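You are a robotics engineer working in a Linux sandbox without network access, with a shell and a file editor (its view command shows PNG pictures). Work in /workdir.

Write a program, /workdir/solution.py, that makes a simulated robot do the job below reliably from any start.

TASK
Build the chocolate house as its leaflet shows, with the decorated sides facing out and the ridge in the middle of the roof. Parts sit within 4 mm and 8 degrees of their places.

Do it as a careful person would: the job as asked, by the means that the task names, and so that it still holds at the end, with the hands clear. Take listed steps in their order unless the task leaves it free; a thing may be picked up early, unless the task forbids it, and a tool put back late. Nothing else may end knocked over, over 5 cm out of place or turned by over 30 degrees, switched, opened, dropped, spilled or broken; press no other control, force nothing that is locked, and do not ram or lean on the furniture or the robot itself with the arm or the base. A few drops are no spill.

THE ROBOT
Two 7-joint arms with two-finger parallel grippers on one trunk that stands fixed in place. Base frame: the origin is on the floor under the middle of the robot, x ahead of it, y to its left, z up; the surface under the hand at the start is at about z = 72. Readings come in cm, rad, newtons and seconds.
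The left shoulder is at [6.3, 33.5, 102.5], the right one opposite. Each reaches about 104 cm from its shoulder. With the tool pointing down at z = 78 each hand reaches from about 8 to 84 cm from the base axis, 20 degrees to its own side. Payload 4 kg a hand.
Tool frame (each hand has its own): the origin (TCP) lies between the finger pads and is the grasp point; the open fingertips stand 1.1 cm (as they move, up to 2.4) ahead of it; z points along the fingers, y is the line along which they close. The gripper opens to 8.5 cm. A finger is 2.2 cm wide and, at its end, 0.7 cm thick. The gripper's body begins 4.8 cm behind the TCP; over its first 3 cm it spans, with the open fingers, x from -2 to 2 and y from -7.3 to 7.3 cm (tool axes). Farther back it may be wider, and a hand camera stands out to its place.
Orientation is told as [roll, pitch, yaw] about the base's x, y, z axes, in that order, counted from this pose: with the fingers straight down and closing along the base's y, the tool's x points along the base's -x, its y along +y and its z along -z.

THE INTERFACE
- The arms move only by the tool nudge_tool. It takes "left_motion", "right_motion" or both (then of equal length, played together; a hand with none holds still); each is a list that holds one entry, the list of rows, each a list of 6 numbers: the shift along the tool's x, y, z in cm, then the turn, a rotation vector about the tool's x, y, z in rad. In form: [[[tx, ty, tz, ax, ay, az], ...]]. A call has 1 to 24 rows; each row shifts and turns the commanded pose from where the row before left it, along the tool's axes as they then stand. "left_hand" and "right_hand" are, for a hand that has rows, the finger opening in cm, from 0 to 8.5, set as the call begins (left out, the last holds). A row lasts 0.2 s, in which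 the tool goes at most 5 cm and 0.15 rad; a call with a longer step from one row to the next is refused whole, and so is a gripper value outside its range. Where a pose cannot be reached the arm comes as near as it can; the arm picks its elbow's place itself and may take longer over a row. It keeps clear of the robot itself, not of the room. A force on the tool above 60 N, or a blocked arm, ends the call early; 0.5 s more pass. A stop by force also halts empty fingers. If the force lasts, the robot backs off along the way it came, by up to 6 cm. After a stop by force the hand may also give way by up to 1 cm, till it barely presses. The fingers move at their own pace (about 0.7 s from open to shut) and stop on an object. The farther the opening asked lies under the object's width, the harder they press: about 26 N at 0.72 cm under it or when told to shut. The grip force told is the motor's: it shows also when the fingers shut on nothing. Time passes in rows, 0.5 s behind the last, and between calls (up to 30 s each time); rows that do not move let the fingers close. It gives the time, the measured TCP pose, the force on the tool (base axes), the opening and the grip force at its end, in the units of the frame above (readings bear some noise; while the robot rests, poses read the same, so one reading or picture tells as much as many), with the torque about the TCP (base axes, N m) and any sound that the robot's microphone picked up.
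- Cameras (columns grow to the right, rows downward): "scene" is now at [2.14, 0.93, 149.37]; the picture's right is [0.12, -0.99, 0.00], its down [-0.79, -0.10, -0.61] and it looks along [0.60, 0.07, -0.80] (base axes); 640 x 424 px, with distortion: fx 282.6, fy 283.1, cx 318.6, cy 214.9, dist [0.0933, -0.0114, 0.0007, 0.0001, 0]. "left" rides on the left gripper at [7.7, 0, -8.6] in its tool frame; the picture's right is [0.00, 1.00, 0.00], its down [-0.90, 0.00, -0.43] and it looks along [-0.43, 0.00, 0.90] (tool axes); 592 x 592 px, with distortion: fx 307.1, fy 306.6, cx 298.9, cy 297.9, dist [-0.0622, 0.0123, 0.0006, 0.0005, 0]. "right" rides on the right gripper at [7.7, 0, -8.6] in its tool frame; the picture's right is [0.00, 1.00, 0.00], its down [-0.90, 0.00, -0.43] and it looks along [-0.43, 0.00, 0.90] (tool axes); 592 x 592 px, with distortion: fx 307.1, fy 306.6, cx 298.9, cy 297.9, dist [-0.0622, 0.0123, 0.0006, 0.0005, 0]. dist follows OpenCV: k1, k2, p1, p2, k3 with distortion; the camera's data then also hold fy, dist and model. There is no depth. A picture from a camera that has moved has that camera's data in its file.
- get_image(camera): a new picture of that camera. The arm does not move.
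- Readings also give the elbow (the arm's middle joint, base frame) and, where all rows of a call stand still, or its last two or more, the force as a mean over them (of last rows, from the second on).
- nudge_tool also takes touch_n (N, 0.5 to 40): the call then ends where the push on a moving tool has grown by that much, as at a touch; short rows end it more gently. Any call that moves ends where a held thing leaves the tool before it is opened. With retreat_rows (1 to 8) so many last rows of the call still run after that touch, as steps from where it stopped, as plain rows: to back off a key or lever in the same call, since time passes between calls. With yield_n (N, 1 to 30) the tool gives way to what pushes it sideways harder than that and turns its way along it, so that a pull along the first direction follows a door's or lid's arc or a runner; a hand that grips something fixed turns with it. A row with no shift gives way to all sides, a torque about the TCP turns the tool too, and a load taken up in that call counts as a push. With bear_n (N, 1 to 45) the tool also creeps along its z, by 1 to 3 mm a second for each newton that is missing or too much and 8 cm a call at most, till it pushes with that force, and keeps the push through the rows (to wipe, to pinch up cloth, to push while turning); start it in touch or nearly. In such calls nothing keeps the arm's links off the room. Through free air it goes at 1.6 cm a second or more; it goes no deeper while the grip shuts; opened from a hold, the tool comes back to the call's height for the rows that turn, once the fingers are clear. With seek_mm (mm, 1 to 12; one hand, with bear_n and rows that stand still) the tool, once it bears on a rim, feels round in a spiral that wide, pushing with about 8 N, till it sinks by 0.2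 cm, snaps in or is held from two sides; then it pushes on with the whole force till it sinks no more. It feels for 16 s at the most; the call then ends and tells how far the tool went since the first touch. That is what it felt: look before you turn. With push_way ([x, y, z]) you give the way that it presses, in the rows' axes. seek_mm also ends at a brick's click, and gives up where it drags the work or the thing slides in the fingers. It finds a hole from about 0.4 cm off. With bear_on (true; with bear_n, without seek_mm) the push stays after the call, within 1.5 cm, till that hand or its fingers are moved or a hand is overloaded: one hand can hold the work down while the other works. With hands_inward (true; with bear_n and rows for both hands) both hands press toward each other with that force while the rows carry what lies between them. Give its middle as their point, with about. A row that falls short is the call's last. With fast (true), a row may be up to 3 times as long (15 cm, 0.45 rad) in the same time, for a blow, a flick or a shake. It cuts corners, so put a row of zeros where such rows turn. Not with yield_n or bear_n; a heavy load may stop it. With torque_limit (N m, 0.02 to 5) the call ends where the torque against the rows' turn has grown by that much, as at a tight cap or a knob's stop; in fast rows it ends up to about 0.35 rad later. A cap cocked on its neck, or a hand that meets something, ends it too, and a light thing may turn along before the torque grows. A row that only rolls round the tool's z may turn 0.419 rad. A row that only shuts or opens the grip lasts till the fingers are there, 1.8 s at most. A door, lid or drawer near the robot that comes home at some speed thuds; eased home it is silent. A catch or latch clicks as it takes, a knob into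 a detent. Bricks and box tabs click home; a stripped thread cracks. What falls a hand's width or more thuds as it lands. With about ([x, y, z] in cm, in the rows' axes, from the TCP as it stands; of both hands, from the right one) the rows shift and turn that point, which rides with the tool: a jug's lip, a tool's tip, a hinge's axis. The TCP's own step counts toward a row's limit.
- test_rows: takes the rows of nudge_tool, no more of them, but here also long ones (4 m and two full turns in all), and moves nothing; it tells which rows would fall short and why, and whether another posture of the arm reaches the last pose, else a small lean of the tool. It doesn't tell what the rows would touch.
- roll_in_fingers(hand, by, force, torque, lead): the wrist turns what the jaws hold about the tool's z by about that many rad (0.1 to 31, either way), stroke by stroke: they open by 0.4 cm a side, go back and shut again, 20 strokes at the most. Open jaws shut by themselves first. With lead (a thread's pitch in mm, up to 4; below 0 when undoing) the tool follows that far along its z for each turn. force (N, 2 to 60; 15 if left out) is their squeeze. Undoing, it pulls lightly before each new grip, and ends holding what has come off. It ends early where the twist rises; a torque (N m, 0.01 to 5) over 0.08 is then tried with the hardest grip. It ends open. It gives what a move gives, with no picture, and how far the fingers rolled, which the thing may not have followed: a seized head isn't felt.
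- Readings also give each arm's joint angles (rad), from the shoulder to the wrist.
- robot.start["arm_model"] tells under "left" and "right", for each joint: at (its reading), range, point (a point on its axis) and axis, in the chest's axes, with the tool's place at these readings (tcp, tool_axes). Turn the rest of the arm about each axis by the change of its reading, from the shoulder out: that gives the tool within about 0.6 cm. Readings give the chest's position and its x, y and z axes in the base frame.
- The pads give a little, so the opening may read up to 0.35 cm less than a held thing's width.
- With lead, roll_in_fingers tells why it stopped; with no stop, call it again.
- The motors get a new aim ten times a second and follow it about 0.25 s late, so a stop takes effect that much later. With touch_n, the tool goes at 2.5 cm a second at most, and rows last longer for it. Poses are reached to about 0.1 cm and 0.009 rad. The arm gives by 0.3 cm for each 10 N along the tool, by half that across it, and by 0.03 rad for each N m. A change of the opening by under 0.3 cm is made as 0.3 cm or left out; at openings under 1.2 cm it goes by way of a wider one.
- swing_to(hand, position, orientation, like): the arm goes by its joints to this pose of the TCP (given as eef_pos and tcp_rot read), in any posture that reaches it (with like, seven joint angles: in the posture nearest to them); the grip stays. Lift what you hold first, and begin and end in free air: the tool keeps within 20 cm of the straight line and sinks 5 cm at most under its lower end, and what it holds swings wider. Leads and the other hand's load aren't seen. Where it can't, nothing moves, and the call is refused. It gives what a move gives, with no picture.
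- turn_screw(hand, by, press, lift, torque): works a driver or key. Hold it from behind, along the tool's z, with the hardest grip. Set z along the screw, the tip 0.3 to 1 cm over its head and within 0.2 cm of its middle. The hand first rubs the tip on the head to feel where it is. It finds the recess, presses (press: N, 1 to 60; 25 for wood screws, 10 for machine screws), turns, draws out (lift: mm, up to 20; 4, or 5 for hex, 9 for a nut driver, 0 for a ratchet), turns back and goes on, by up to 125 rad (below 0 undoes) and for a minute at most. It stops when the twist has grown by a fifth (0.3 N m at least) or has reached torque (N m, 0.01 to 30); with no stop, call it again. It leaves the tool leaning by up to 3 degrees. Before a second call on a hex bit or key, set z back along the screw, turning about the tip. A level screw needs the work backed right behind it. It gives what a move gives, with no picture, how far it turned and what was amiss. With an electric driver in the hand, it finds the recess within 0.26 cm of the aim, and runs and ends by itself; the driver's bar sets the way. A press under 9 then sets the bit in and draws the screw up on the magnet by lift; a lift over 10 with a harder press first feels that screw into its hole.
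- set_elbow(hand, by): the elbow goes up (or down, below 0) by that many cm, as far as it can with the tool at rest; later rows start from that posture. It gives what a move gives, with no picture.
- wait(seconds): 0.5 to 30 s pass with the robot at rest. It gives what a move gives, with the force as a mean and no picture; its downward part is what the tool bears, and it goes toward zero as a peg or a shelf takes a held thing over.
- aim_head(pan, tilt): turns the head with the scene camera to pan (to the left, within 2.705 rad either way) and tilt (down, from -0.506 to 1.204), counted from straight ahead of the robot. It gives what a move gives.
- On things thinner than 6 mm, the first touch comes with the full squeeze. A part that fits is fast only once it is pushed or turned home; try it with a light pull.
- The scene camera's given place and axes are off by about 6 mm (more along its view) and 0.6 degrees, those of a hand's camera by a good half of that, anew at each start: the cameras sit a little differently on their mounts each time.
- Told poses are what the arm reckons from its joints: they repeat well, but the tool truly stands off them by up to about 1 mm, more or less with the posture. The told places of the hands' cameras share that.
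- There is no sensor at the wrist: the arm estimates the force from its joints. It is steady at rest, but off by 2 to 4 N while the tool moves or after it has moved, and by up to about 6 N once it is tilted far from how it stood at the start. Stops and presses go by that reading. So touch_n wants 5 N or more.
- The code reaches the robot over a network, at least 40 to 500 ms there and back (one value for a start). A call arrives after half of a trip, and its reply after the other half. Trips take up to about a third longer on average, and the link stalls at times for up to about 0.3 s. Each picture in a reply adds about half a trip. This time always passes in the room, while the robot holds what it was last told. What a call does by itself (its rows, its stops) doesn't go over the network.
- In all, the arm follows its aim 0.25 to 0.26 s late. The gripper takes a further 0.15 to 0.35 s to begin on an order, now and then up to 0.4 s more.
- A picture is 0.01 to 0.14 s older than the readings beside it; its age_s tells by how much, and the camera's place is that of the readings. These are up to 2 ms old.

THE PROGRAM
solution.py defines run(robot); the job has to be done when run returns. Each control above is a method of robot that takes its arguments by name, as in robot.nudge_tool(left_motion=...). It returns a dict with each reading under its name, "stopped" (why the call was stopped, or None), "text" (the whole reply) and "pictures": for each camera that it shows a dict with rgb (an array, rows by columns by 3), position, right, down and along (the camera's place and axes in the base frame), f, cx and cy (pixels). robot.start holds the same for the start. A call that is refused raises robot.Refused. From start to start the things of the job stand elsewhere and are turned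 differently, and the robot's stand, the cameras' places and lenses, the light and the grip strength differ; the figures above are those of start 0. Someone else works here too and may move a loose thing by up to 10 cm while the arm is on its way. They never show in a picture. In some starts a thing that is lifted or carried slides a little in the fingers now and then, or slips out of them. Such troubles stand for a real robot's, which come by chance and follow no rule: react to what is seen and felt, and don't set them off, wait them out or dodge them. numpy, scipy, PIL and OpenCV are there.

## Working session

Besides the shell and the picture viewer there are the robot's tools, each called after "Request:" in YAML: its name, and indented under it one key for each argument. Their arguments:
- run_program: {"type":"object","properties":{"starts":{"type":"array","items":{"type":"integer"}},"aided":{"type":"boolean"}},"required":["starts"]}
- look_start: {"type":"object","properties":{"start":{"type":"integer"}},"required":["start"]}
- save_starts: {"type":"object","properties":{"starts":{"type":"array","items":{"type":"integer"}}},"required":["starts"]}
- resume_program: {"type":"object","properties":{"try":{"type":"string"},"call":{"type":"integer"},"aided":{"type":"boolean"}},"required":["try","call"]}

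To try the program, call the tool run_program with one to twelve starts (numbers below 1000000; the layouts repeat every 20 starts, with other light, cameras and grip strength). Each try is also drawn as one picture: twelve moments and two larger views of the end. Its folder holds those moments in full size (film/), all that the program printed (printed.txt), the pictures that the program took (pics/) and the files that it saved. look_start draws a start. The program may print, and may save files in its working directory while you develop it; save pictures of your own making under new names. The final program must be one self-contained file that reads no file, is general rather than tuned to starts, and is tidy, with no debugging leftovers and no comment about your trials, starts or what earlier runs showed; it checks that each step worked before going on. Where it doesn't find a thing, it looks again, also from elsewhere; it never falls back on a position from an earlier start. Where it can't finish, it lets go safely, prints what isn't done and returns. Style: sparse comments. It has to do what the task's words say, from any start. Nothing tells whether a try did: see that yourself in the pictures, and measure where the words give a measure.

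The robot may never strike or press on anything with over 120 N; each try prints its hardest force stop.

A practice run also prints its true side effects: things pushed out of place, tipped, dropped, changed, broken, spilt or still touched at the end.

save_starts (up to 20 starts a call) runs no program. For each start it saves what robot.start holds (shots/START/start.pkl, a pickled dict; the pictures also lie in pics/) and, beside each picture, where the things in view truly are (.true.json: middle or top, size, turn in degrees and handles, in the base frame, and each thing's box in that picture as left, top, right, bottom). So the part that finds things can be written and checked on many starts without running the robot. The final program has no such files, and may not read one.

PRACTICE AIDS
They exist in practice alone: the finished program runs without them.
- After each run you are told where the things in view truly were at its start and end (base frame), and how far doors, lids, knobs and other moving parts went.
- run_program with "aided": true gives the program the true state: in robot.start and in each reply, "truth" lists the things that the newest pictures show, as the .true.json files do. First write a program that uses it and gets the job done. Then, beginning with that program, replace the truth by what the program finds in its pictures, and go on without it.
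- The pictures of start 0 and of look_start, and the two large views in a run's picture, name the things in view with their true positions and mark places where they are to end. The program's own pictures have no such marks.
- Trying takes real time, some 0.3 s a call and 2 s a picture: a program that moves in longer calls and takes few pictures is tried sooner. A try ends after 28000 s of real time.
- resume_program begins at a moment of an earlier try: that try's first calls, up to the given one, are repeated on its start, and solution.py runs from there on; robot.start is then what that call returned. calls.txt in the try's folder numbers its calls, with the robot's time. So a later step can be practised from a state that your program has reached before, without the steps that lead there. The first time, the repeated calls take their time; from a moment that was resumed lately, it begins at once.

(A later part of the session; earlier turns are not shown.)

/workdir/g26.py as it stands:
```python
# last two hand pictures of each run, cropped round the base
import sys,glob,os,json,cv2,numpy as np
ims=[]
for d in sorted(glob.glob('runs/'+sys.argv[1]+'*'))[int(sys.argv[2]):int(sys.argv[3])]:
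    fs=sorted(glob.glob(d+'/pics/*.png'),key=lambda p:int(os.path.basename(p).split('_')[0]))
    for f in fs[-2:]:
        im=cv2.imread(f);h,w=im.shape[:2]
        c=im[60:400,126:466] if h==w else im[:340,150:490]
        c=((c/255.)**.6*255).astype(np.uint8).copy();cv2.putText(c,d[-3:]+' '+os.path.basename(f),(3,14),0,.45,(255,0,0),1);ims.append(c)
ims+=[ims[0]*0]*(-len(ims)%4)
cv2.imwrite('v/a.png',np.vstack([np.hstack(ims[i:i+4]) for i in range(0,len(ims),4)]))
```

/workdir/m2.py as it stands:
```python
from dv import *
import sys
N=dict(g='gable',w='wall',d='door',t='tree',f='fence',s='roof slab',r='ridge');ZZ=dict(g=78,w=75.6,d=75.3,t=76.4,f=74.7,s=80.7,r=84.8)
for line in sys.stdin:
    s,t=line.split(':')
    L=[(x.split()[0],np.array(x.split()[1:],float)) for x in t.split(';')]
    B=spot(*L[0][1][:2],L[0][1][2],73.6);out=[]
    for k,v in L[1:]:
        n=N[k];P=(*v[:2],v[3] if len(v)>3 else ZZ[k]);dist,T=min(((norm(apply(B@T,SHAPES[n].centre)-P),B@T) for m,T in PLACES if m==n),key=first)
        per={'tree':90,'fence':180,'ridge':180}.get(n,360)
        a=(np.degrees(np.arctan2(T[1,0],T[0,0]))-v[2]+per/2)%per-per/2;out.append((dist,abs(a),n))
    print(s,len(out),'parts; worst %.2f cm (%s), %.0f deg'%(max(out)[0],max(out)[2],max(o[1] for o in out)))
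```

View /workdir/v/a.png

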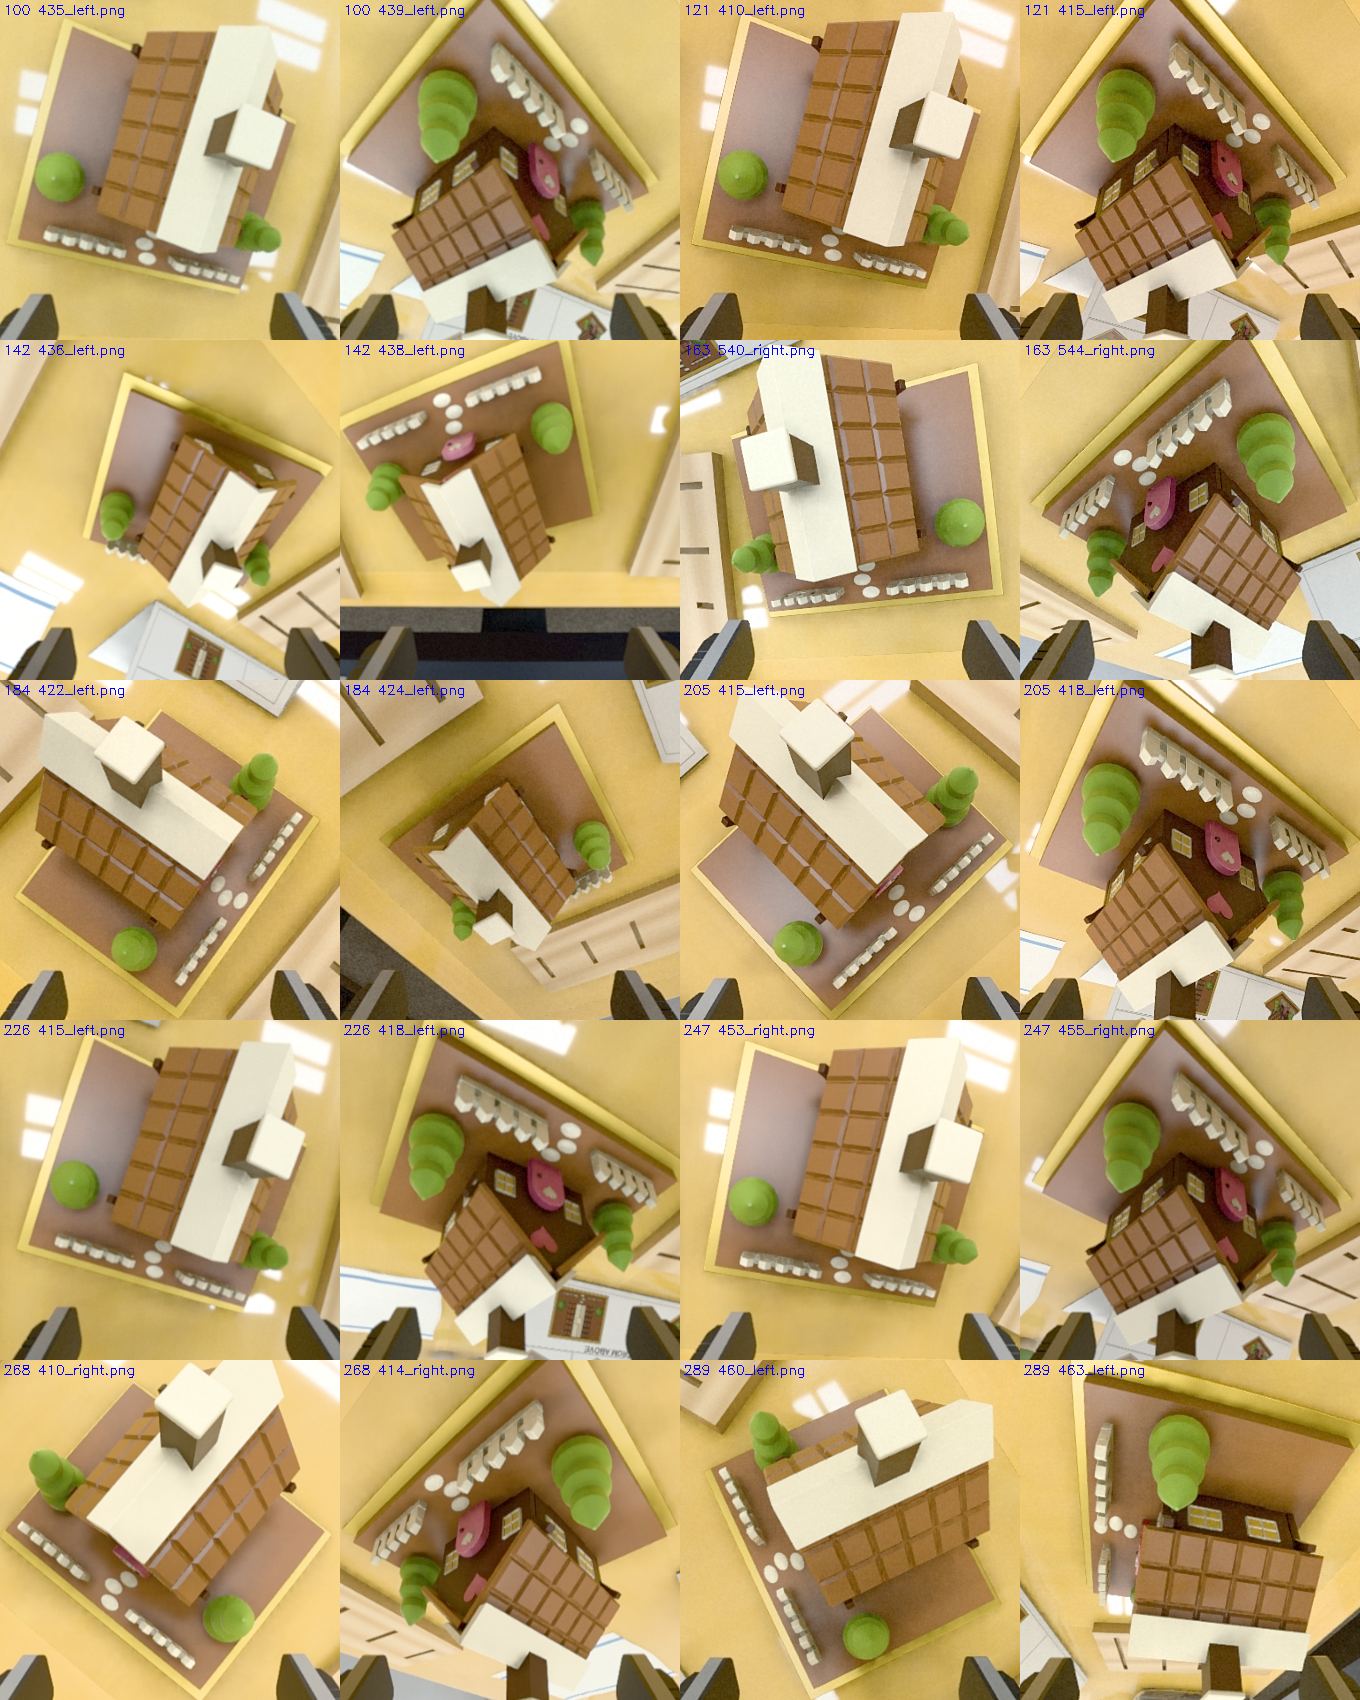

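Request:
run_program:
  starts: [2310,2331,2352,2373,2394,2415,2436,2457,2478,2499]

```text
start 2310: the program ran to its end; ended at 764 s after 377 calls; force stops 0; side effects: none; picture: runs/054_start2310/film.png
truly, at the start (base frame, cm): chocolate house base middle [58.9, 9.3, 72.8], turned -105.0 degrees; chocolate gable middle [63.9, -14.9, 78.0], turned -96.0 degrees; chocolate gable middle [57.0, -14.2, 78.0], turned -96.0 degrees; chocolate wall middle [50.0, -13.5, 75.6], turned -96.0 degrees; chocolate wall middle [43.0, -12.7, 75.6], turned -96.0 degrees; chocolate door middle [54.7, 27.6, 75.3], turned -89.0 degrees; chocolate tree middle [47.6, 27.0, 76.4], turned -89.0 degrees; chocolate tree middle [43.7, 34.6, 76.4], turned -89.0 degrees; chocolate fence middle [54.5, 35.6, 74.7], turned -89.0 degrees; chocolate fence middle [49.3, 35.4, 74.7], turned -89.0 degrees; chocolate roof slab middle [67.2, 32.6, 76.2], turned -89.0 degrees; chocolate roof slab middle [60.7, 32.5, 76.2], turned -89.0 degrees; chocolate ridge middle [41.6, 14.5, 74.2], turned -16.0 degrees; wall holder middle [53.5, -13.8, 72.8], turned -96.0 degrees; roof holder middle [56.0, 32.4, 72.8], turned -89.0 degrees; wide stock bag middle [52.0, 66.0, 76.0], turned 86.0 degrees
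truly, at the end (base frame, cm): chocolate house base middle [58.9, 9.3, 72.8], turned -105.0 degrees; chocolate gable middle [56.4, 10.0, 78.0], turned -105.0 degrees; chocolate gable middle [65.4, 7.6, 78.0], turned 76.0 degrees; chocolate wall middle [59.8, 4.7, 75.6], turned -14.0 degrees; chocolate door middle [55.2, 10.3, 75.3], turned -104.0 degrees; chocolate tree middle [58.4, 17.9, 76.4], turned 75.0 degrees; chocolate tree middle [54.4, 2.0, 76.4], turned 165.0 degrees; chocolate fence middle [53.6, 16.1, 74.7], turned -104.0 degrees; chocolate fence middle [50.9, 6.0, 74.7], turned -105.0 degrees; chocolate roof slab middle [60.3, 6.3, 80.7], turned -15.0 degrees; chocolate roof slab middle [61.6, 11.3, 80.7], turned 165.0 degrees; chocolate ridge middle [60.9, 8.8, 84.8], turned -105.0 degrees; wide stock bag middle [52.0, 66.0, 76.0], turned 86.0 degrees; roof holder middle [56.0, 32.4, 72.8], turned -89.0 degrees

start 2331: the program ran to its end; ended at 761 s after 379 calls; force stops 0; side effects: none; picture: runs/054_start2331/film.png
truly, at the start (base frame, cm): chocolate house base middle [46.9, 7.8, 72.8], turned -102.0 degrees; chocolate gable middle [51.8, -18.2, 78.0], turned -87.0 degrees; chocolate gable middle [44.8, -18.6, 78.0], turned -87.0 degrees; chocolate wall middle [37.8, -18.9, 75.6], turned -87.0 degrees; chocolate wall middle [30.8, -19.2, 75.6], turned -87.0 degrees; chocolate door middle [41.8, 28.6, 75.3], turned -85.0 degrees; chocolate tree middle [34.8, 27.6, 76.4], turned -85.0 degrees; chocolate tree middle [30.5, 35.0, 76.4], turned -85.0 degrees; chocolate fence middle [41.2, 36.6, 74.7], turned -85.0 degrees; chocolate fence middle [36.0, 36.2, 74.7], turned -85.0 degrees; chocolate roof slab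 middle [54.0, 34.4, 76.2], turned -85.0 degrees; chocolate roof slab middle [47.6, 33.9, 76.2], turned -85.0 degrees; chocolate ridge middle [27.0, 13.9, 74.2], turned -172.0 degrees; roof holder middle [42.8, 33.5, 72.8], turned -85.0 degrees; chocolate house leaflet middle [72.7, 31.2, 85.3], turned -81.0 degrees; wall holder middle [41.3, -18.7, 72.8], turned -87.0 degrees
truly, at the end (base frame, cm): chocolate house base middle [46.9, 7.8, 72.8], turned -103.0 degrees; chocolate gable middle [44.2, 8.4, 78.0], turned -103.0 degrees; chocolate gable middle [53.4, 6.3, 78.0], turned 78.0 degrees; chocolate wall middle [47.9, 3.2, 75.6], turned -12.0 degrees; chocolate door middle [43.1, 8.6, 75.3], turned -102.0 degrees; chocolate tree middle [46.1, 16.4, 76.4], turned -13.0 degrees; chocolate tree middle [42.6, 0.3, 76.4], turned 168.0 degrees; chocolate fence middle [41.3, 14.3, 74.7], turned 77.0 degrees; chocolate fence middle [39.0, 4.2, 74.7], turned 78.0 degrees; chocolate roof slab middle [49.3, 9.9, 80.7], turned 168.0 degrees; chocolate roof slab middle [48.2, 4.8, 80.7], turned -12.0 degrees; chocolate ridge middle [48.8, 7.3, 84.8], turned -102.0 degrees; wide stock bag middle [37.0, 66.0, 76.0], turned 86.0 degrees; roof holder middle [42.8, 33.5, 72.8], turned -85.0 degrees; wall holder middle [41.4, -18.7, 72.8], turned -87.0 degrees

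start 2352: the program ran to its end; ended at 859 s after 394 calls; force stops 0; side effects: none; picture: runs/054_start2352/film.png
truly, at the start (base frame, cm): chocolate house base middle [60.2, 3.8, 72.8], turned -103.0 degrees; chocolate gable middle [65.1, -18.4, 78.0], turned -77.0 degrees; chocolate gable middle [58.2, -20.0, 78.0], turned -77.0 degrees; chocolate wall middle [51.4, -21.6, 75.6], turned -77.0 degrees; chocolate wall middle [44.6, -23.2, 75.6], turned -77.0 degrees; chocolate door middle [53.1, 23.6, 75.3], turned -83.0 degrees; chocolate tree middle [46.1, 22.3, 76.4], turned -83.0 degrees; chocolate tree middle [41.4, 29.4, 76.4], turned -83.0 degrees; chocolate fence middle [52.1, 31.5, 74.7], turned -83.0 degrees; chocolate fence middle [46.9, 30.8, 74.7], turned -83.0 degrees; chocolate roof slab middle [65.0, 30.0, 76.2], turned -83.0 degrees; chocolate roof slab middle [58.6, 29.1, 76.2], turned -83.0 degrees; chocolate ridge middle [43.7, 4.3, 74.2], turned 7.0 degrees; roof holder middle [53.9, 28.5, 72.8], turned -83.0 degrees; wide stock bag middle [52.0, 61.0, 76.0], turned 86.0 degrees; wall holder middle [54.8, -20.8, 72.8], turned -77.0 degrees
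truly, at the end (base frame, cm): chocolate house base middle [60.2, 3.8, 72.8], turned -103.0 degrees; chocolate gable middle [66.7, 2.3, 78.0], turned 77.0 degrees; chocolate gable middle [57.6, 4.4, 78.0], turned -103.0 degrees; chocolate wall middle [61.2, -0.7, 75.6], turned -13.0 degrees; chocolate door middle [56.5, 4.7, 75.3], turned -103.0 degrees; chocolate tree middle [55.8, -3.6, 76.4], turned -103.0 degrees; chocolate tree middle [59.5, 12.4, 76.4], turned -12.0 degrees; chocolate fence middle [52.4, 0.3, 74.7], turned -103.0 degrees; chocolate fence middle [54.6, 10.5, 74.7], turned -103.0 degrees; chocolate roof slab middle [61.6, 0.9, 80.7], turned -13.0 degrees; chocolate roof slab middle [62.8, 5.9, 80.7], turned 167.0 degrees; chocolate ridge middle [62.1, 3.4, 84.8], turned 77.0 degrees; wide stock bag middle [52.0, 61.0, 76.0], turned 86.0 degrees; roof holder middle [53.9, 28.5, 72.8], turned -82.0 degrees

start 2373: the program ran to its end; ended at 1045 s after 440 calls; force stops 0; side effects: none; picture: runs/054_start2373/film.png
truly, at the start (base frame, cm): chocolate house base middle [51.5, -3.1, 72.8], turned -89.0 degrees; chocolate gable middle [67.3, -34.9, 78.0], turned -107.0 degrees; chocolate gable middle [60.6, -32.9, 78.0], turned -107.0 degrees; chocolate wall middle [53.9, -30.9, 75.6], turned -107.0 degrees; chocolate wall middle [47.2, -28.9, 75.6], turned -107.0 degrees; chocolate door middle [49.2, 15.7, 75.3], turned -76.0 degrees; chocolate tree middle [42.4, 13.5, 76.4], turned -76.0 degrees; chocolate tree middle [36.9, 20.1, 76.4], turned -76.0 degrees; chocolate fence middle [47.2, 23.4, 74.7], turned -76.0 degrees; chocolate fence middle [42.2, 22.1, 74.7], turned -76.0 degrees; chocolate roof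 slab middle [60.3, 23.5, 76.2], turned -76.0 degrees; chocolate roof slab middle [54.0, 21.9, 76.2], turned -76.0 degrees; chocolate ridge middle [38.0, -0.4, 74.2], turned 176.0 degrees; wall holder middle [57.3, -31.9, 72.8], turned -107.0 degrees; roof holder middle [49.4, 20.7, 72.8], turned -76.0 degrees; chocolate house leaflet middle [77.1, 19.8, 85.3], turned -89.0 degrees
truly, at the end (base frame, cm): chocolate house base middle [51.5, -3.1, 72.8], turned -89.0 degrees; chocolate gable middle [48.8, -3.1, 78.0], turned -90.0 degrees; chocolate wall middle [53.5, -7.3, 75.6], turned 1.0 degrees; chocolate door middle [47.7, -3.1, 75.3], turned -90.0 degrees; chocolate tree middle [49.0, -11.3, 76.4], turned 1.0 degrees; chocolate tree middle [48.8, 5.1, 76.4], turned 0.0 degrees; chocolate fence middle [44.6, 2.1, 74.7], turned 91.0 degrees; chocolate fence middle [44.7, -8.4, 74.7], turned -89.0 degrees; chocolate roof slab middle [53.7, -5.6, 80.7], turned 1.0 degrees; chocolate roof slab middle [53.4, -0.5, 80.7], turned -179.0 degrees; chocolate ridge middle [53.5, -3.1, 84.8], turned -89.0 degrees; wide stock bag middle [47.0, 51.0, 76.0], turned 86.0 degrees; green tea sachet middle [45.6, 66.9, 72.3], turned 111.0 degrees; tub lid middle [42.1, 75.5, 77.4], turned 127.0 degrees; wall holder middle [57.3, -31.9, 72.8], turned -107.0 degrees; food tub middle [42.1, 75.5, 74.6], turned 127.0 degrees

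start 2394: the program ran to its end; ended at 789 s after 374 calls; force stops 0; side effects: none; picture: runs/054_start2394/film.png
truly, at the start (base frame, cm): chocolate house base middle [58.4, -5.9, 72.8], turned 115.0 degrees; chocolate gable middle [72.8, -29.7, 78.0], turned -73.0 degrees; chocolate gable middle [66.1, -31.8, 78.0], turned -73.0 degrees; chocolate wall middle [59.5, -33.9, 75.6], turned -73.0 degrees; chocolate wall middle [52.8, -36.0, 75.6], turned -73.0 degrees; chocolate door middle [57.5, 14.4, 75.3], turned -86.0 degrees; chocolate tree middle [50.4, 13.5, 76.4], turned -86.0 degrees; chocolate tree middle [46.2, 20.9, 76.4], turned -86.0 degrees; chocolate fence middle [56.9, 22.3, 74.7], turned -86.0 degrees; chocolate fence middle [51.8, 22.0, 74.7], turned -86.0 degrees; chocolate roof slab middle [69.8, 20.0, 76.2], turned -86.0 degrees; chocolate roof slab middle [63.3, 19.6, 76.2], turned -86.0 degrees; chocolate ridge middle [40.5, -2.2, 74.2], turned 4.0 degrees; roof holder middle [58.6, 19.2, 72.8], turned -86.0 degrees; wall holder middle [62.8, -32.9, 72.8], turned -73.0 degrees; wide stock bag middle [52.0, 51.0, 76.0], turned 86.0 degrees
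truly, at the end (base frame, cm): chocolate house base middle [58.4, -5.9, 72.8], turned 115.0 degrees; chocolate gable middle [60.8, -4.7, 78.0], turned 115.0 degrees; chocolate gable middle [52.3, -8.7, 78.0], turned -65.0 degrees; chocolate wall middle [54.8, -3.0, 75.6], turned -155.0 degrees; chocolate wall middle [58.4, -10.5, 75.6], turned 25.0 degrees; chocolate tree middle [64.2, -12.2, 76.4], turned -65.0 degrees; chocolate tree middle [57.2, 2.7, 76.4], turned 25.0 degrees; chocolate fence middle [66.8, -7.6, 74.7], turned 115.0 degrees; chocolate fence middle [62.4, 1.8, 74.7], turned -65.0 degrees; chocolate roof slab middle [57.6, -9.1, 80.7], turned 25.0 degrees; chocolate roof slab middle [55.4, -4.4, 80.7], turned -155.0 degrees; chocolate ridge middle [56.5, -6.8, 84.8], turned 115.0 degrees; wide stock bag middle [52.0, 51.0, 76.0], turned 86.0 degrees; green tea sachet middle [50.5, 66.9, 72.3], turned 111.0 degrees; tub lid middle [47.0, 75.5, 77.4], turned 127.0 degrees; food tub middle [47.0, 75.5, 74.6], turned 127.0 degrees

start 2415: the program ran to its end; ended at 1036 s after 401 calls; force stops 0; side effects: none; picture: runs/054_start2415/film.png
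truly, at the start (base frame, cm): chocolate house base middle [62.5, -4.3, 72.8], turned 5.0 degrees; chocolate gable middle [80.3, -29.0, 78.0], turned -89.0 degrees; chocolate gable middle [73.3, -29.1, 78.0], turned -89.0 degrees; chocolate wall middle [66.3, -29.2, 75.6], turned -89.0 degrees; chocolate wall middle [59.3, -29.4, 75.6], turned -89.0 degrees; chocolate door middle [59.9, 14.9, 75.3], turned -80.0 degrees; chocolate tree middle [53.0, 13.3, 76.4], turned -80.0 degrees; chocolate tree middle [48.0, 20.2, 76.4], turned -80.0 degrees; chocolate fence middle [58.5, 22.8, 74.7], turned -80.0 degrees; chocolate fence middle [53.3, 21.9, 74.7], turned -80.0 degrees; chocolate roof slab middle [71.5, 21.9, 76.2], turned -80.0 degrees; chocolate roof slab middle [65.1, 20.7, 76.2], turned -80.0 degrees; chocolate ridge middle [44.0, -20.3, 74.2], turned -178.0 degrees; roof holder middle [60.4, 19.9, 72.8], turned -80.0 degrees; wall holder middle [69.8, -29.2, 72.8], turned -89.0 degrees
truly, at the end (base frame, cm): chocolate house base middle [62.5, -4.3, 72.8], turned 5.0 degrees; chocolate gable middle [62.7, -7.0, 78.0], turned 5.0 degrees; chocolate gable middle [61.9, 2.4, 78.0], turned -176.0 degrees; chocolate wall middle [66.5, -1.9, 75.6], turned 95.0 degrees; chocolate wall middle [58.1, -2.6, 75.6], turned -85.0 degrees; chocolate tree middle [70.9, -6.2, 76.4], turned 94.0 degrees; chocolate tree middle [54.5, -7.5, 76.4], turned 95.0 degrees; chocolate fence middle [57.9, -11.6, 74.7], turned -175.0 degrees; chocolate fence middle [68.2, -10.8, 74.7], turned 4.0 degrees; chocolate roof slab middle [64.9, -2.2, 80.7], turned 95.0 degrees; chocolate roof slab middle [59.7, -2.4, 80.7], turned -85.0 degrees; chocolate ridge middle [62.3, -2.3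, 84.8], turned 5.0 degrees; wide stock bag middle [57.0, 51.0, 76.0], turned 86.0 degrees; tub lid middle [52.1, 75.5, 77.4], turned 127.0 degrees; green tea sachet middle [55.6, 66.9, 72.3], turned 111.0 degrees; food tub middle [52.1, 75.5, 74.6], turned 127.0 degrees

start 2436: the program ran to its end; ended at 895 s after 370 calls; force stops 0; side effects: none; picture: runs/054_start2436/film.png
truly, at the start (base frame, cm): chocolate house base middle [54.0, -13.8, 72.8], turned 89.0 degrees; chocolate gable middle [65.0, -37.4, 78.0], turned -88.0 degrees; chocolate gable middle [58.0, -37.6, 78.0], turned -88.0 degrees; chocolate wall middle [51.0, -37.9, 75.6], turned -88.0 degrees; chocolate wall middle [44.0, -38.1, 75.6], turned -88.0 degrees; chocolate door middle [46.7, 8.6, 75.3], turned -95.0 degrees; chocolate tree middle [39.6, 8.9, 76.4], turned -95.0 degrees; chocolate tree middle [36.6, 16.9, 76.4], turned -95.0 degrees; chocolate fence middle [47.4, 16.6, 74.7], turned -95.0 degrees; chocolate fence middle [42.2, 17.1, 74.7], turned -95.0 degrees; chocolate roof slab middle [59.7, 12.3, 76.2], turned -95.0 degrees; chocolate roof slab middle [53.3, 12.9, 76.2], turned -95.0 degrees; chocolate ridge middle [38.4, -4.9, 74.2], turned 5.0 degrees; roof holder middle [48.5, 13.3, 72.8], turned -95.0 degrees; wall holder middle [54.5, -37.8, 72.8], turned -88.0 degrees; chocolate house leaflet middle [81.6, 11.8, 85.3], turned -96.0 degrees
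truly, at the end (base frame, cm): chocolate house base middle [54.0, -13.8, 72.8], turned 89.0 degrees; chocolate gable middle [47.3, -13.7, 78.0], turned -91.0 degrees; chocolate gable middle [56.7, -13.8, 78.0], turned 90.0 degrees; chocolate wall middle [52.0, -9.6, 75.6], turned 180.0 degrees; chocolate wall middle [51.9, -17.9, 75.6], turned 0.0 degrees; chocolate door middle [57.8, -13.8, 75.3], turned 90.0 degrees; chocolate tree middle [56.5, -22.0, 76.4], turned -90.0 degrees; chocolate tree middle [56.7, -5.6, 76.4], turned -1.0 degrees; chocolate fence middle [60.8, -19.1, 74.7], turned 89.0 degrees; chocolate fence middle [60.9, -8.7, 74.7], turned 89.0 degrees; chocolate roof slab middle [52.1, -11.2, 80.7], turned 180.0 degrees; chocolate roof slab middle [52.0, -16.3, 80.7], turned 0.0 degrees; chocolate ridge middle [52.2, -13.8, 84.8], turned -90.0 degrees; wide stock bag middle [47.0, 46.0, 76.0], turned 86.0 degrees; tub lid middle [42.1, 70.5, 77.4], turned 127.0 degrees; green tea sachet middle [45.6, 61.9, 72.3], turned 111.0 degrees

start 2457: the program ran to its end; ended at 868 s after 397 calls; force stops 0; side effects: none; picture: runs/054_start2457/film.png
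truly, at the start (base frame, cm): chocolate house base middle [50.7, -2.8, 72.8], turned -99.0 degrees; chocolate gable middle [63.1, -29.3, 78.0], turned -98.0 degrees; chocolate gable middle [56.1, -28.3, 78.0], turned -98.0 degrees; chocolate wall middle [49.2, -27.3, 75.6], turned -98.0 degrees; chocolate wall middle [42.3, -26.3, 75.6], turned -98.0 degrees; chocolate door middle [42.5, 20.5, 75.3], turned -109.0 degrees; chocolate tree middle [35.7, 22.4, 76.4], turned -109.0 degrees; chocolate tree middle [34.7, 30.9, 76.4], turned -109.0 degrees; chocolate fence middle [45.1, 28.1, 74.7], turned -109.0 degrees; chocolate fence middle [40.2, 29.8, 74.7], turned -109.0 degrees; chocolate roof slab middle [56.0, 20.9, 76.2], turned -109.0 degrees; chocolate roof slab middle [49.9, 23.0, 76.2], turned -109.0 degrees; chocolate ridge middle [34.1, 0.4, 74.2], turned 3.0 degrees; roof holder middle [45.4, 24.6, 72.8], turned -109.0 degrees; chocolate house leaflet middle [76.4, 21.9, 85.3], turned -81.0 degrees; wall holder middle [52.7, -27.8, 72.8], turned -98.0 degrees
truly, at the end (base frame, cm): chocolate house base middle [50.8, -2.8, 72.8], turned -99.0 degrees; chocolate gable middle [57.3, -3.9, 78.0], turned 81.0 degrees; chocolate gable middle [48.1, -2.3, 78.0], turned -99.0 degrees; chocolate wall middle [52.0, -7.2, 75.6], turned -9.0 degrees; chocolate door middle [47.0, -2.2, 75.3], turned -99.0 degrees; chocolate tree middle [46.8, -10.4, 76.4], turned 171.0 degrees; chocolate tree middle [49.5, 5.8, 76.4], turned -10.0 degrees; chocolate fence middle [44.8, 3.5, 74.7], turned -100.0 degrees; chocolate fence middle [43.1, -6.8, 74.7], turned 80.0 degrees; chocolate roof slab middle [53.1, -0.5, 80.7], turned 171.0 degrees; chocolate roof slab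 middle [52.3, -5.6, 80.7], turned -9.0 degrees; chocolate ridge middle [52.7, -3.1, 84.8], turned 81.0 degrees; wide stock bag middle [42.0, 56.0, 76.0], turned 86.0 degrees; roof holder middle [45.4, 24.6, 72.8], turned -109.0 degrees; green tea sachet middle [40.6, 71.9, 72.3], turned 111.0 degrees; wall holder middle [52.7, -27.8, 72.8], turned -98.0 degrees

start 2478: the program ran to its end; ended at 982 s after 418 calls; force stops 0; side effects: none; picture: runs/054_start2478/film.png
truly, at the start (base frame, cm): chocolate house base middle [48.8, 0.1, 72.8], turned -77.0 degrees; chocolate gable middle [59.6, -29.3, 78.0], turned -95.0 degrees; chocolate gable middle [52.6, -28.7, 78.0], turned -95.0 degrees; chocolate wall middle [45.6, -28.1, 75.6], turned -95.0 degrees; chocolate wall middle [38.7, -27.5, 75.6], turned -95.0 degrees; chocolate door middle [43.0, 20.1, 75.3], turned -95.0 degrees; chocolate tree middle [35.9, 20.3, 76.4], turned -95.0 degrees; chocolate tree middle [32.9, 28.4, 76.4], turned -95.0 degrees; chocolate fence middle [43.7, 28.0, 74.7], turned -95.0 degrees; chocolate fence middle [38.5, 28.5, 74.7], turned -95.0 degrees; chocolate roof slab middle [56.0, 23.7, 76.2], turned -95.0 degrees; chocolate roof slab middle [49.5, 24.3, 76.2], turned -95.0 degrees; chocolate ridge middle [32.0, -4.8, 74.2], turned -1.0 degrees; roof holder middle [44.8, 24.7, 72.8], turned -95.0 degrees; chocolate house leaflet middle [77.8, 21.5, 85.3], turned -82.0 degrees; wall holder middle [49.1, -28.4, 72.8], turned -95.0 degrees
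truly, at the end (base frame, cm): chocolate house base middle [48.8, 0.1, 72.8], turned -77.0 degrees; chocolate gable middle [55.4, 1.6, 78.0], turned 103.0 degrees; chocolate gable middle [46.2, -0.5, 78.0], turned -77.0 degrees; chocolate wall middle [51.7, -3.5, 75.6], turned 13.0 degrees; chocolate door middle [45.1, -0.8, 75.3], turned -78.0 degrees; chocolate tree middle [48.1, -8.5, 76.4], turned -167.0 degrees; chocolate tree middle [44.4, 7.5, 76.4], turned 13.0 degrees; chocolate fence middle [43.2, -6.5, 74.7], turned 103.0 degrees; chocolate fence middle [40.9, 3.7, 74.7], turned 103.0 degrees; chocolate roof slab middle [50.3, 3.1, 80.7], turned -167.0 degrees; chocolate roof slab middle [51.4, -1.9, 80.7], turned 13.0 degrees; chocolate ridge middle [50.8, 0.6, 84.8], turned -77.0 degrees; wide stock bag middle [42.0, 56.0, 76.0], turned 86.0 degrees; wall holder middle [49.1, -28.4, 72.8], turned -95.0 degrees; roof holder middle [44.8, 24.7, 72.8], turned -95.0 degrees; green tea sachet middle [40.6, 71.9, 72.3], turned 111.0 degrees

start 2499: the program ran to its end; ended at 966 s after 377 calls; force stops 0; side effects: none; picture: runs/054_start2499/film.png
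truly, at the start (base frame, cm): chocolate house base middle [48.2, -8.2, 72.8], turned -99.0 degrees; chocolate gable middle [64.1, -30.3, 78.0], turned -79.0 degrees; chocolate gable middle [57.2, -31.6, 78.0], turned -79.0 degrees; chocolate wall middle [50.3, -32.9, 75.6], turned -79.0 degrees; chocolate wall middle [43.5, -34.2, 75.6], turned -79.0 degrees; chocolate door middle [44.6, 16.2, 75.3], turned -95.0 degrees; chocolate tree middle [37.5, 16.4, 76.4], turned -95.0 degrees; chocolate tree middle [34.4, 24.3, 76.4], turned -95.0 degrees; chocolate fence middle [45.2, 24.1, 74.7], turned -95.0 degrees; chocolate fence middle [40.1, 24.6, 74.7], turned -95.0 degrees; chocolate roof slab middle [57.6, 19.9, 76.2], turned -95.0 degrees; chocolate roof slab middle [51.1, 20.4, 76.2], turned -95.0 degrees; chocolate ridge middle [32.2, -12.0, 74.2], turned -13.0 degrees; roof holder middle [46.4, 20.8, 72.8], turned -95.0 degrees; wall holder middle [53.8, -32.3, 72.8], turned -79.0 degrees; chocolate house leaflet middle [78.6, 13.4, 85.3], turned -81.0 degrees
truly, at the end (base frame, cm): chocolate house base middle [48.3, -8.1, 72.8], turned -99.0 degrees; chocolate gable middle [45.6, -7.7, 78.0], turned -99.0 degrees; chocolate gable middle [54.9, -9.2, 78.0], turned 81.0 degrees; chocolate wall middle [49.6, -12.6, 75.6], turned -9.0 degrees; chocolate door middle [44.4, -7.6, 75.3], turned -99.0 degrees; chocolate tree middle [44.5, -15.9, 76.4], turned -98.0 degrees; chocolate tree middle [46.9, 0.4, 76.4], turned -9.0 degrees; chocolate fence middle [42.2, -2.0, 74.7], turned 82.0 degrees; chocolate fence middle [40.7, -12.3, 74.7], turned 81.0 degrees; chocolate roof slab middle [50.7, -5.9, 80.7], turned 171.0 degrees; chocolate roof slab middle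 [49.9, -11.0, 80.7], turned -9.0 degrees; chocolate ridge middle [50.2, -8.4, 84.8], turned 81.0 degrees; wide stock bag middle [42.0, 51.0, 76.0], turned 86.0 degrees; green tea sachet middle [40.5, 66.9, 72.3], turned 111.0 degrees; tub lid middle [37.0, 75.5, 77.4], turned 127.0 degrees; wall holder middle [53.8, -32.3, 72.8], turned -79.0 degrees
```

```bash
cd /workdir && cmp solution.py final_v12.py && bash sl.sh 054; cat runs/054_*/printed.txt; python3 g26.py 054 0 10; python3 m2.py <<'E'
2310:b 58.9 9.3 -105;g 56.4 10.0 -105;g 65.4 7.6 76;w 59.8 4.7 -14;d 55.2 10.3 -104;t 58.4 17.9 75;t 54.4 2.0 165;f 53.6 16.1 -104;f 50.9 6.0 -105;s 60.3 6.3 -15;s 61.6 11.3 165;r 60.9 8.8 -105
2331:b 46.9 7.8 -103;g 44.2 8.4 -103;g 53.4 6.3 78;w 47.9 3.2 -12;d 43.1 8.6 -102;t 46.1 16.4 -13;t 42.6 0.3 168;f 41.3 14.3 77;f 39.0 4.2 78;s 49.3 9.9 168;s 48.2 4.8 -12;r 48.8 7.3 -102
2352:b 60.2 3.8 -103;g 66.7 2.3 77;g 57.6 4.4 -103;w 61.2 -0.7 -13;d 56.5 4.7 -103;t 55.8 -3.6 -103;t 59.5 12.4 -12;f 52.4 0.3 -103;f 54.6 10.5 -103;s 61.6 0.9 -13;s 62.8 5.9 167;r 62.1 3.4 77
2373:b 51.5 -3.1 -89;g 48.8 -3.1 -90;w 53.5 -7.3 1;d 47.7 -3.1 -90;t 49.0 -11.3 1;t 48.8 5.1 0;f 44.6 2.1 91;f 44.7 -8.4 -89;s 53.7 -5.6 1;s 53.4 -0.5 -179;r 53.5 -3.1 -89
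2394:b 58.4 -5.9 115;g 60.8 -4.7 115;g 52.3 -8.7 -65;w 54.8 -3.0 -155;w 58.4 -10.5 25;t 64.2 -12.2 -65;t 57.2 2.7 25;f 66.8 -7.6 115;f 62.4 1.8 -65;s 57.6 -9.1 25;s 55.4 -4.4 -155;r 56.5 -6.8 115
2415:b 62.5 -4.3 5;g 62.7 -7.0 5;g 61.9 2.4 -176;w 66.5 -1.9 95;w 58.1 -2.6 -85;t 70.9 -6.2 94;t 54.5 -7.5 95;f 57.9 -11.6 -175;f 68.2 -10.8 4;s 64.9 -2.2 95;s 59.7 -2.4 -85;r 62.3 -2.3 5
2436:b 54.0 -13.8 89;g 47.3 -13.7 -91;g 56.7 -13.8 90;w 52.0 -9.6 180;w 51.9 -17.9 0;d 57.8 -13.8 90;t 56.5 -22.0 -90;t 56.7 -5.6 -1;f 60.8 -19.1 89;f 60.9 -8.7 89;s 52.1 -11.2 180;s 52.0 -16.3 0;r 52.2 -13.8 -90
2457:b 50.8 -2.8 -99;g 57.3 -3.9 81;g 48.1 -2.3 -99;w 52.0 -7.2 -9;d 47.0 -2.2 -99;t 46.8 -10.4 171;t 49.5 5.8 -10;f 44.8 3.5 -100;f 43.1 -6.8 80;s 53.1 -0.5 171;s 52.3 -5.6 -9;r 52.7 -3.1 81
2478:b 48.8 0.1 -77;g 55.4 1.6 103;g 46.2 -0.5 -77;w 51.7 -3.5 13;d 45.1 -0.8 -78;t 48.1 -8.5 -167;t 44.4 7.5 13;f 43.2 -6.5 103;f 40.9 3.7 103;s 50.3 3.1 -167;s 51.4 -1.9 13;r 50.8 0.6 -77
2499:b 48.3 -8.1 -99;g 45.6 -7.7 -99;g 54.9 -9.2 81;w 49.6 -12.6 -9;d 44.4 -7.6 -99;t 44.5 -15.9 -98;t 46.9 0.4 -9;f 42.2 -2.0 82;f 40.7 -12.3 81;s 50.7 -5.9 171;s 49.9 -11.0 -9;r 50.2 -8.4 81
E
cat g28.py; cat sl.sh
```

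```text
054_start2310 slips:  heads: 6 8 10 12 14 32  
054_start2331 slips:  heads: 7 9 11 13 15 35  
054_start2352 slips: 207  heads: 6 8 10 12 14 32 212  
054_start2373 slips: 76  heads: 7 9 11 13 15 34 81 98  
054_start2394 slips:  heads: 7 9 11 13 15 34  
054_start2415 slips:  heads: 7 9 11 13 15 36 158  
054_start2436 slips:  heads: 7 9 11 13 15 34  
054_start2457 slips:  heads: 7 9 11 13 15 34  
054_start2478 slips:  heads: 7 9 11 13 15 34 245 255 259  
054_start2499 slips:  heads: 7 9 11 13 15 36  
2310 11 parts; worst 0.15 cm (tree), 1 deg
2331 11 parts; worst 0.14 cm (roof slab), 1 deg
2352 11 parts; worst 0.11 cm (roof slab), 1 deg
2373 10 parts; worst 0.16 cm (roof slab), 1 deg
2394 11 parts; worst 0.12 cm (tree), 0 deg
2415 11 parts; worst 0.16 cm (roof slab), 1 deg
2436 12 parts; worst 0.21 cm (ridge), 1 deg
2457 11 parts; worst 0.18 cm (tree), 1 deg
2478 11 parts; worst 0.14 cm (roof slab), 1 deg
2499 11 parts; worst 0.15 cm (fence), 1 deg
# pictures of a run between two calls
import sys,glob,os,cv2,numpy as np
ims=[]
for a in sys.argv[2:]:
    r,lo,hi=a.split(':');d='runs/'+r
    fs=[f for f in sorted(glob.glob(d+'/pics/*.png'),key=lambda p:int(os.path.basename(p).split('_')[0])) if not os.path.basename(f).startswith('000')]
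    calls=[int(l.split()[0]) for l in open(d+'/calls.txt') if 'get_image' in l]
    for c,f in zip(calls,fs):
        if int(lo)<=c<=int(hi):
            im=cv2.imread(f);h,w=im.shape[:2];n=int(sys.argv[1])
            im=cv2.resize(im[60:480,86:506] if h==w else im[90:350,190:450],(n,n),interpolation=cv2.INTER_AREA)
            im=((im/255.)**.6*255).astype(np.uint8);cv2.putText(im,'%s c%d'%(r[-2:],c),(3,14),0,.5,(255,0,0),1);ims.append(im)
ims+=[ims[0]*0]*(-len(ims)%7)
cv2.imwrite('v/a.png',np.vstack([np.hstack(ims[i:i+7]) for i in range(0,len(ims),7)]))
for d in runs/$1*; do echo "$(basename $d) slips: $(awk '$4=="wait"{w=$1} $4=="aim_head"&&w&&$1-w<9{printf "%s ",w; w=0}' $d/calls.txt) heads: $(awk '$4=="aim_head"{printf "%s ",$1}' $d/calls.txt) $(cat $d/printed.txt)"; done
```

View /workdir/v/a.png

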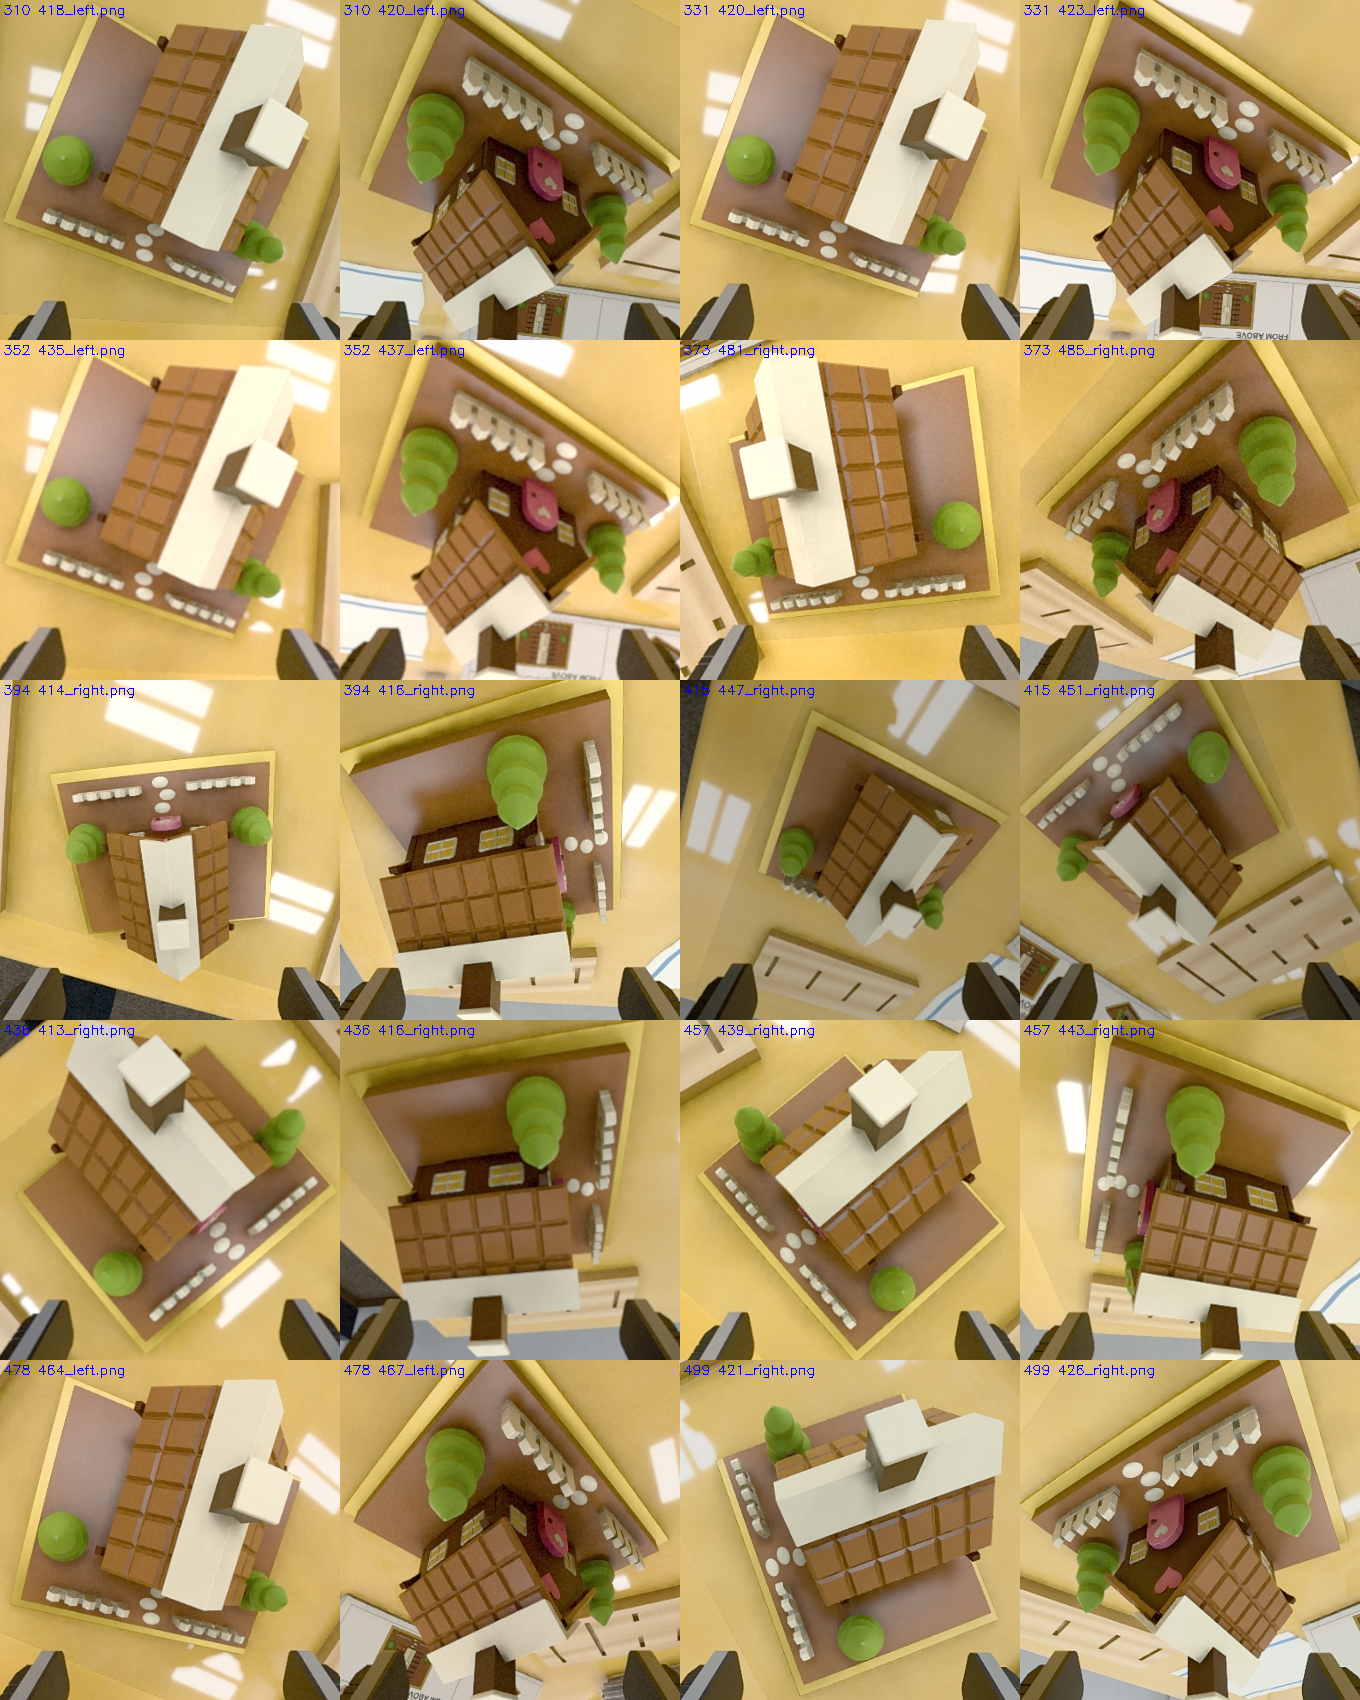

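```bash
cd /workdir && python3 g28.py 210 053_start2142:222:240 054_start2415:144:166 054_start2478:234:275 053_start2163:196:216 054_start2373:85:104; for r in 053_start2142:224:234 054_start2415:146:160 054_start2478:236:262; do IFS=: read d a b <<< $r; echo $d $(sed -n ${a},${b}p runs/$d/calls.txt | awk '{print $1":"substr($4,1,5)}'); done
```

```text
053_start2142 224:get_i 225:nudge 226:nudge 227:get_i 228:nudge 229:nudge 230:nudge 231:nudge 232:nudge 233:aim_h 234:get_i
054_start2415 146:nudge 147:nudge 148:nudge 149:nudge 150:nudge 151:get_i 152:nudge 153:nudge 154:get_i 155:nudge 156:nudge 157:get_i 158:aim_h 159:get_i 160:nudge
054_start2478 236:get_i 237:nudge 238:nudge 239:get_i 240:nudge 241:nudge 242:nudge 243:nudge 244:nudge 245:aim_h 246:get_i 247:nudge 248:get_i 249:nudge 250:swing 251:get_i 252:nudge 253:nudge 254:nudge 255:aim_h 256:get_i 257:nudge 258:nudge 259:aim_h 260:get_i 261:nudge 262:nudge
```

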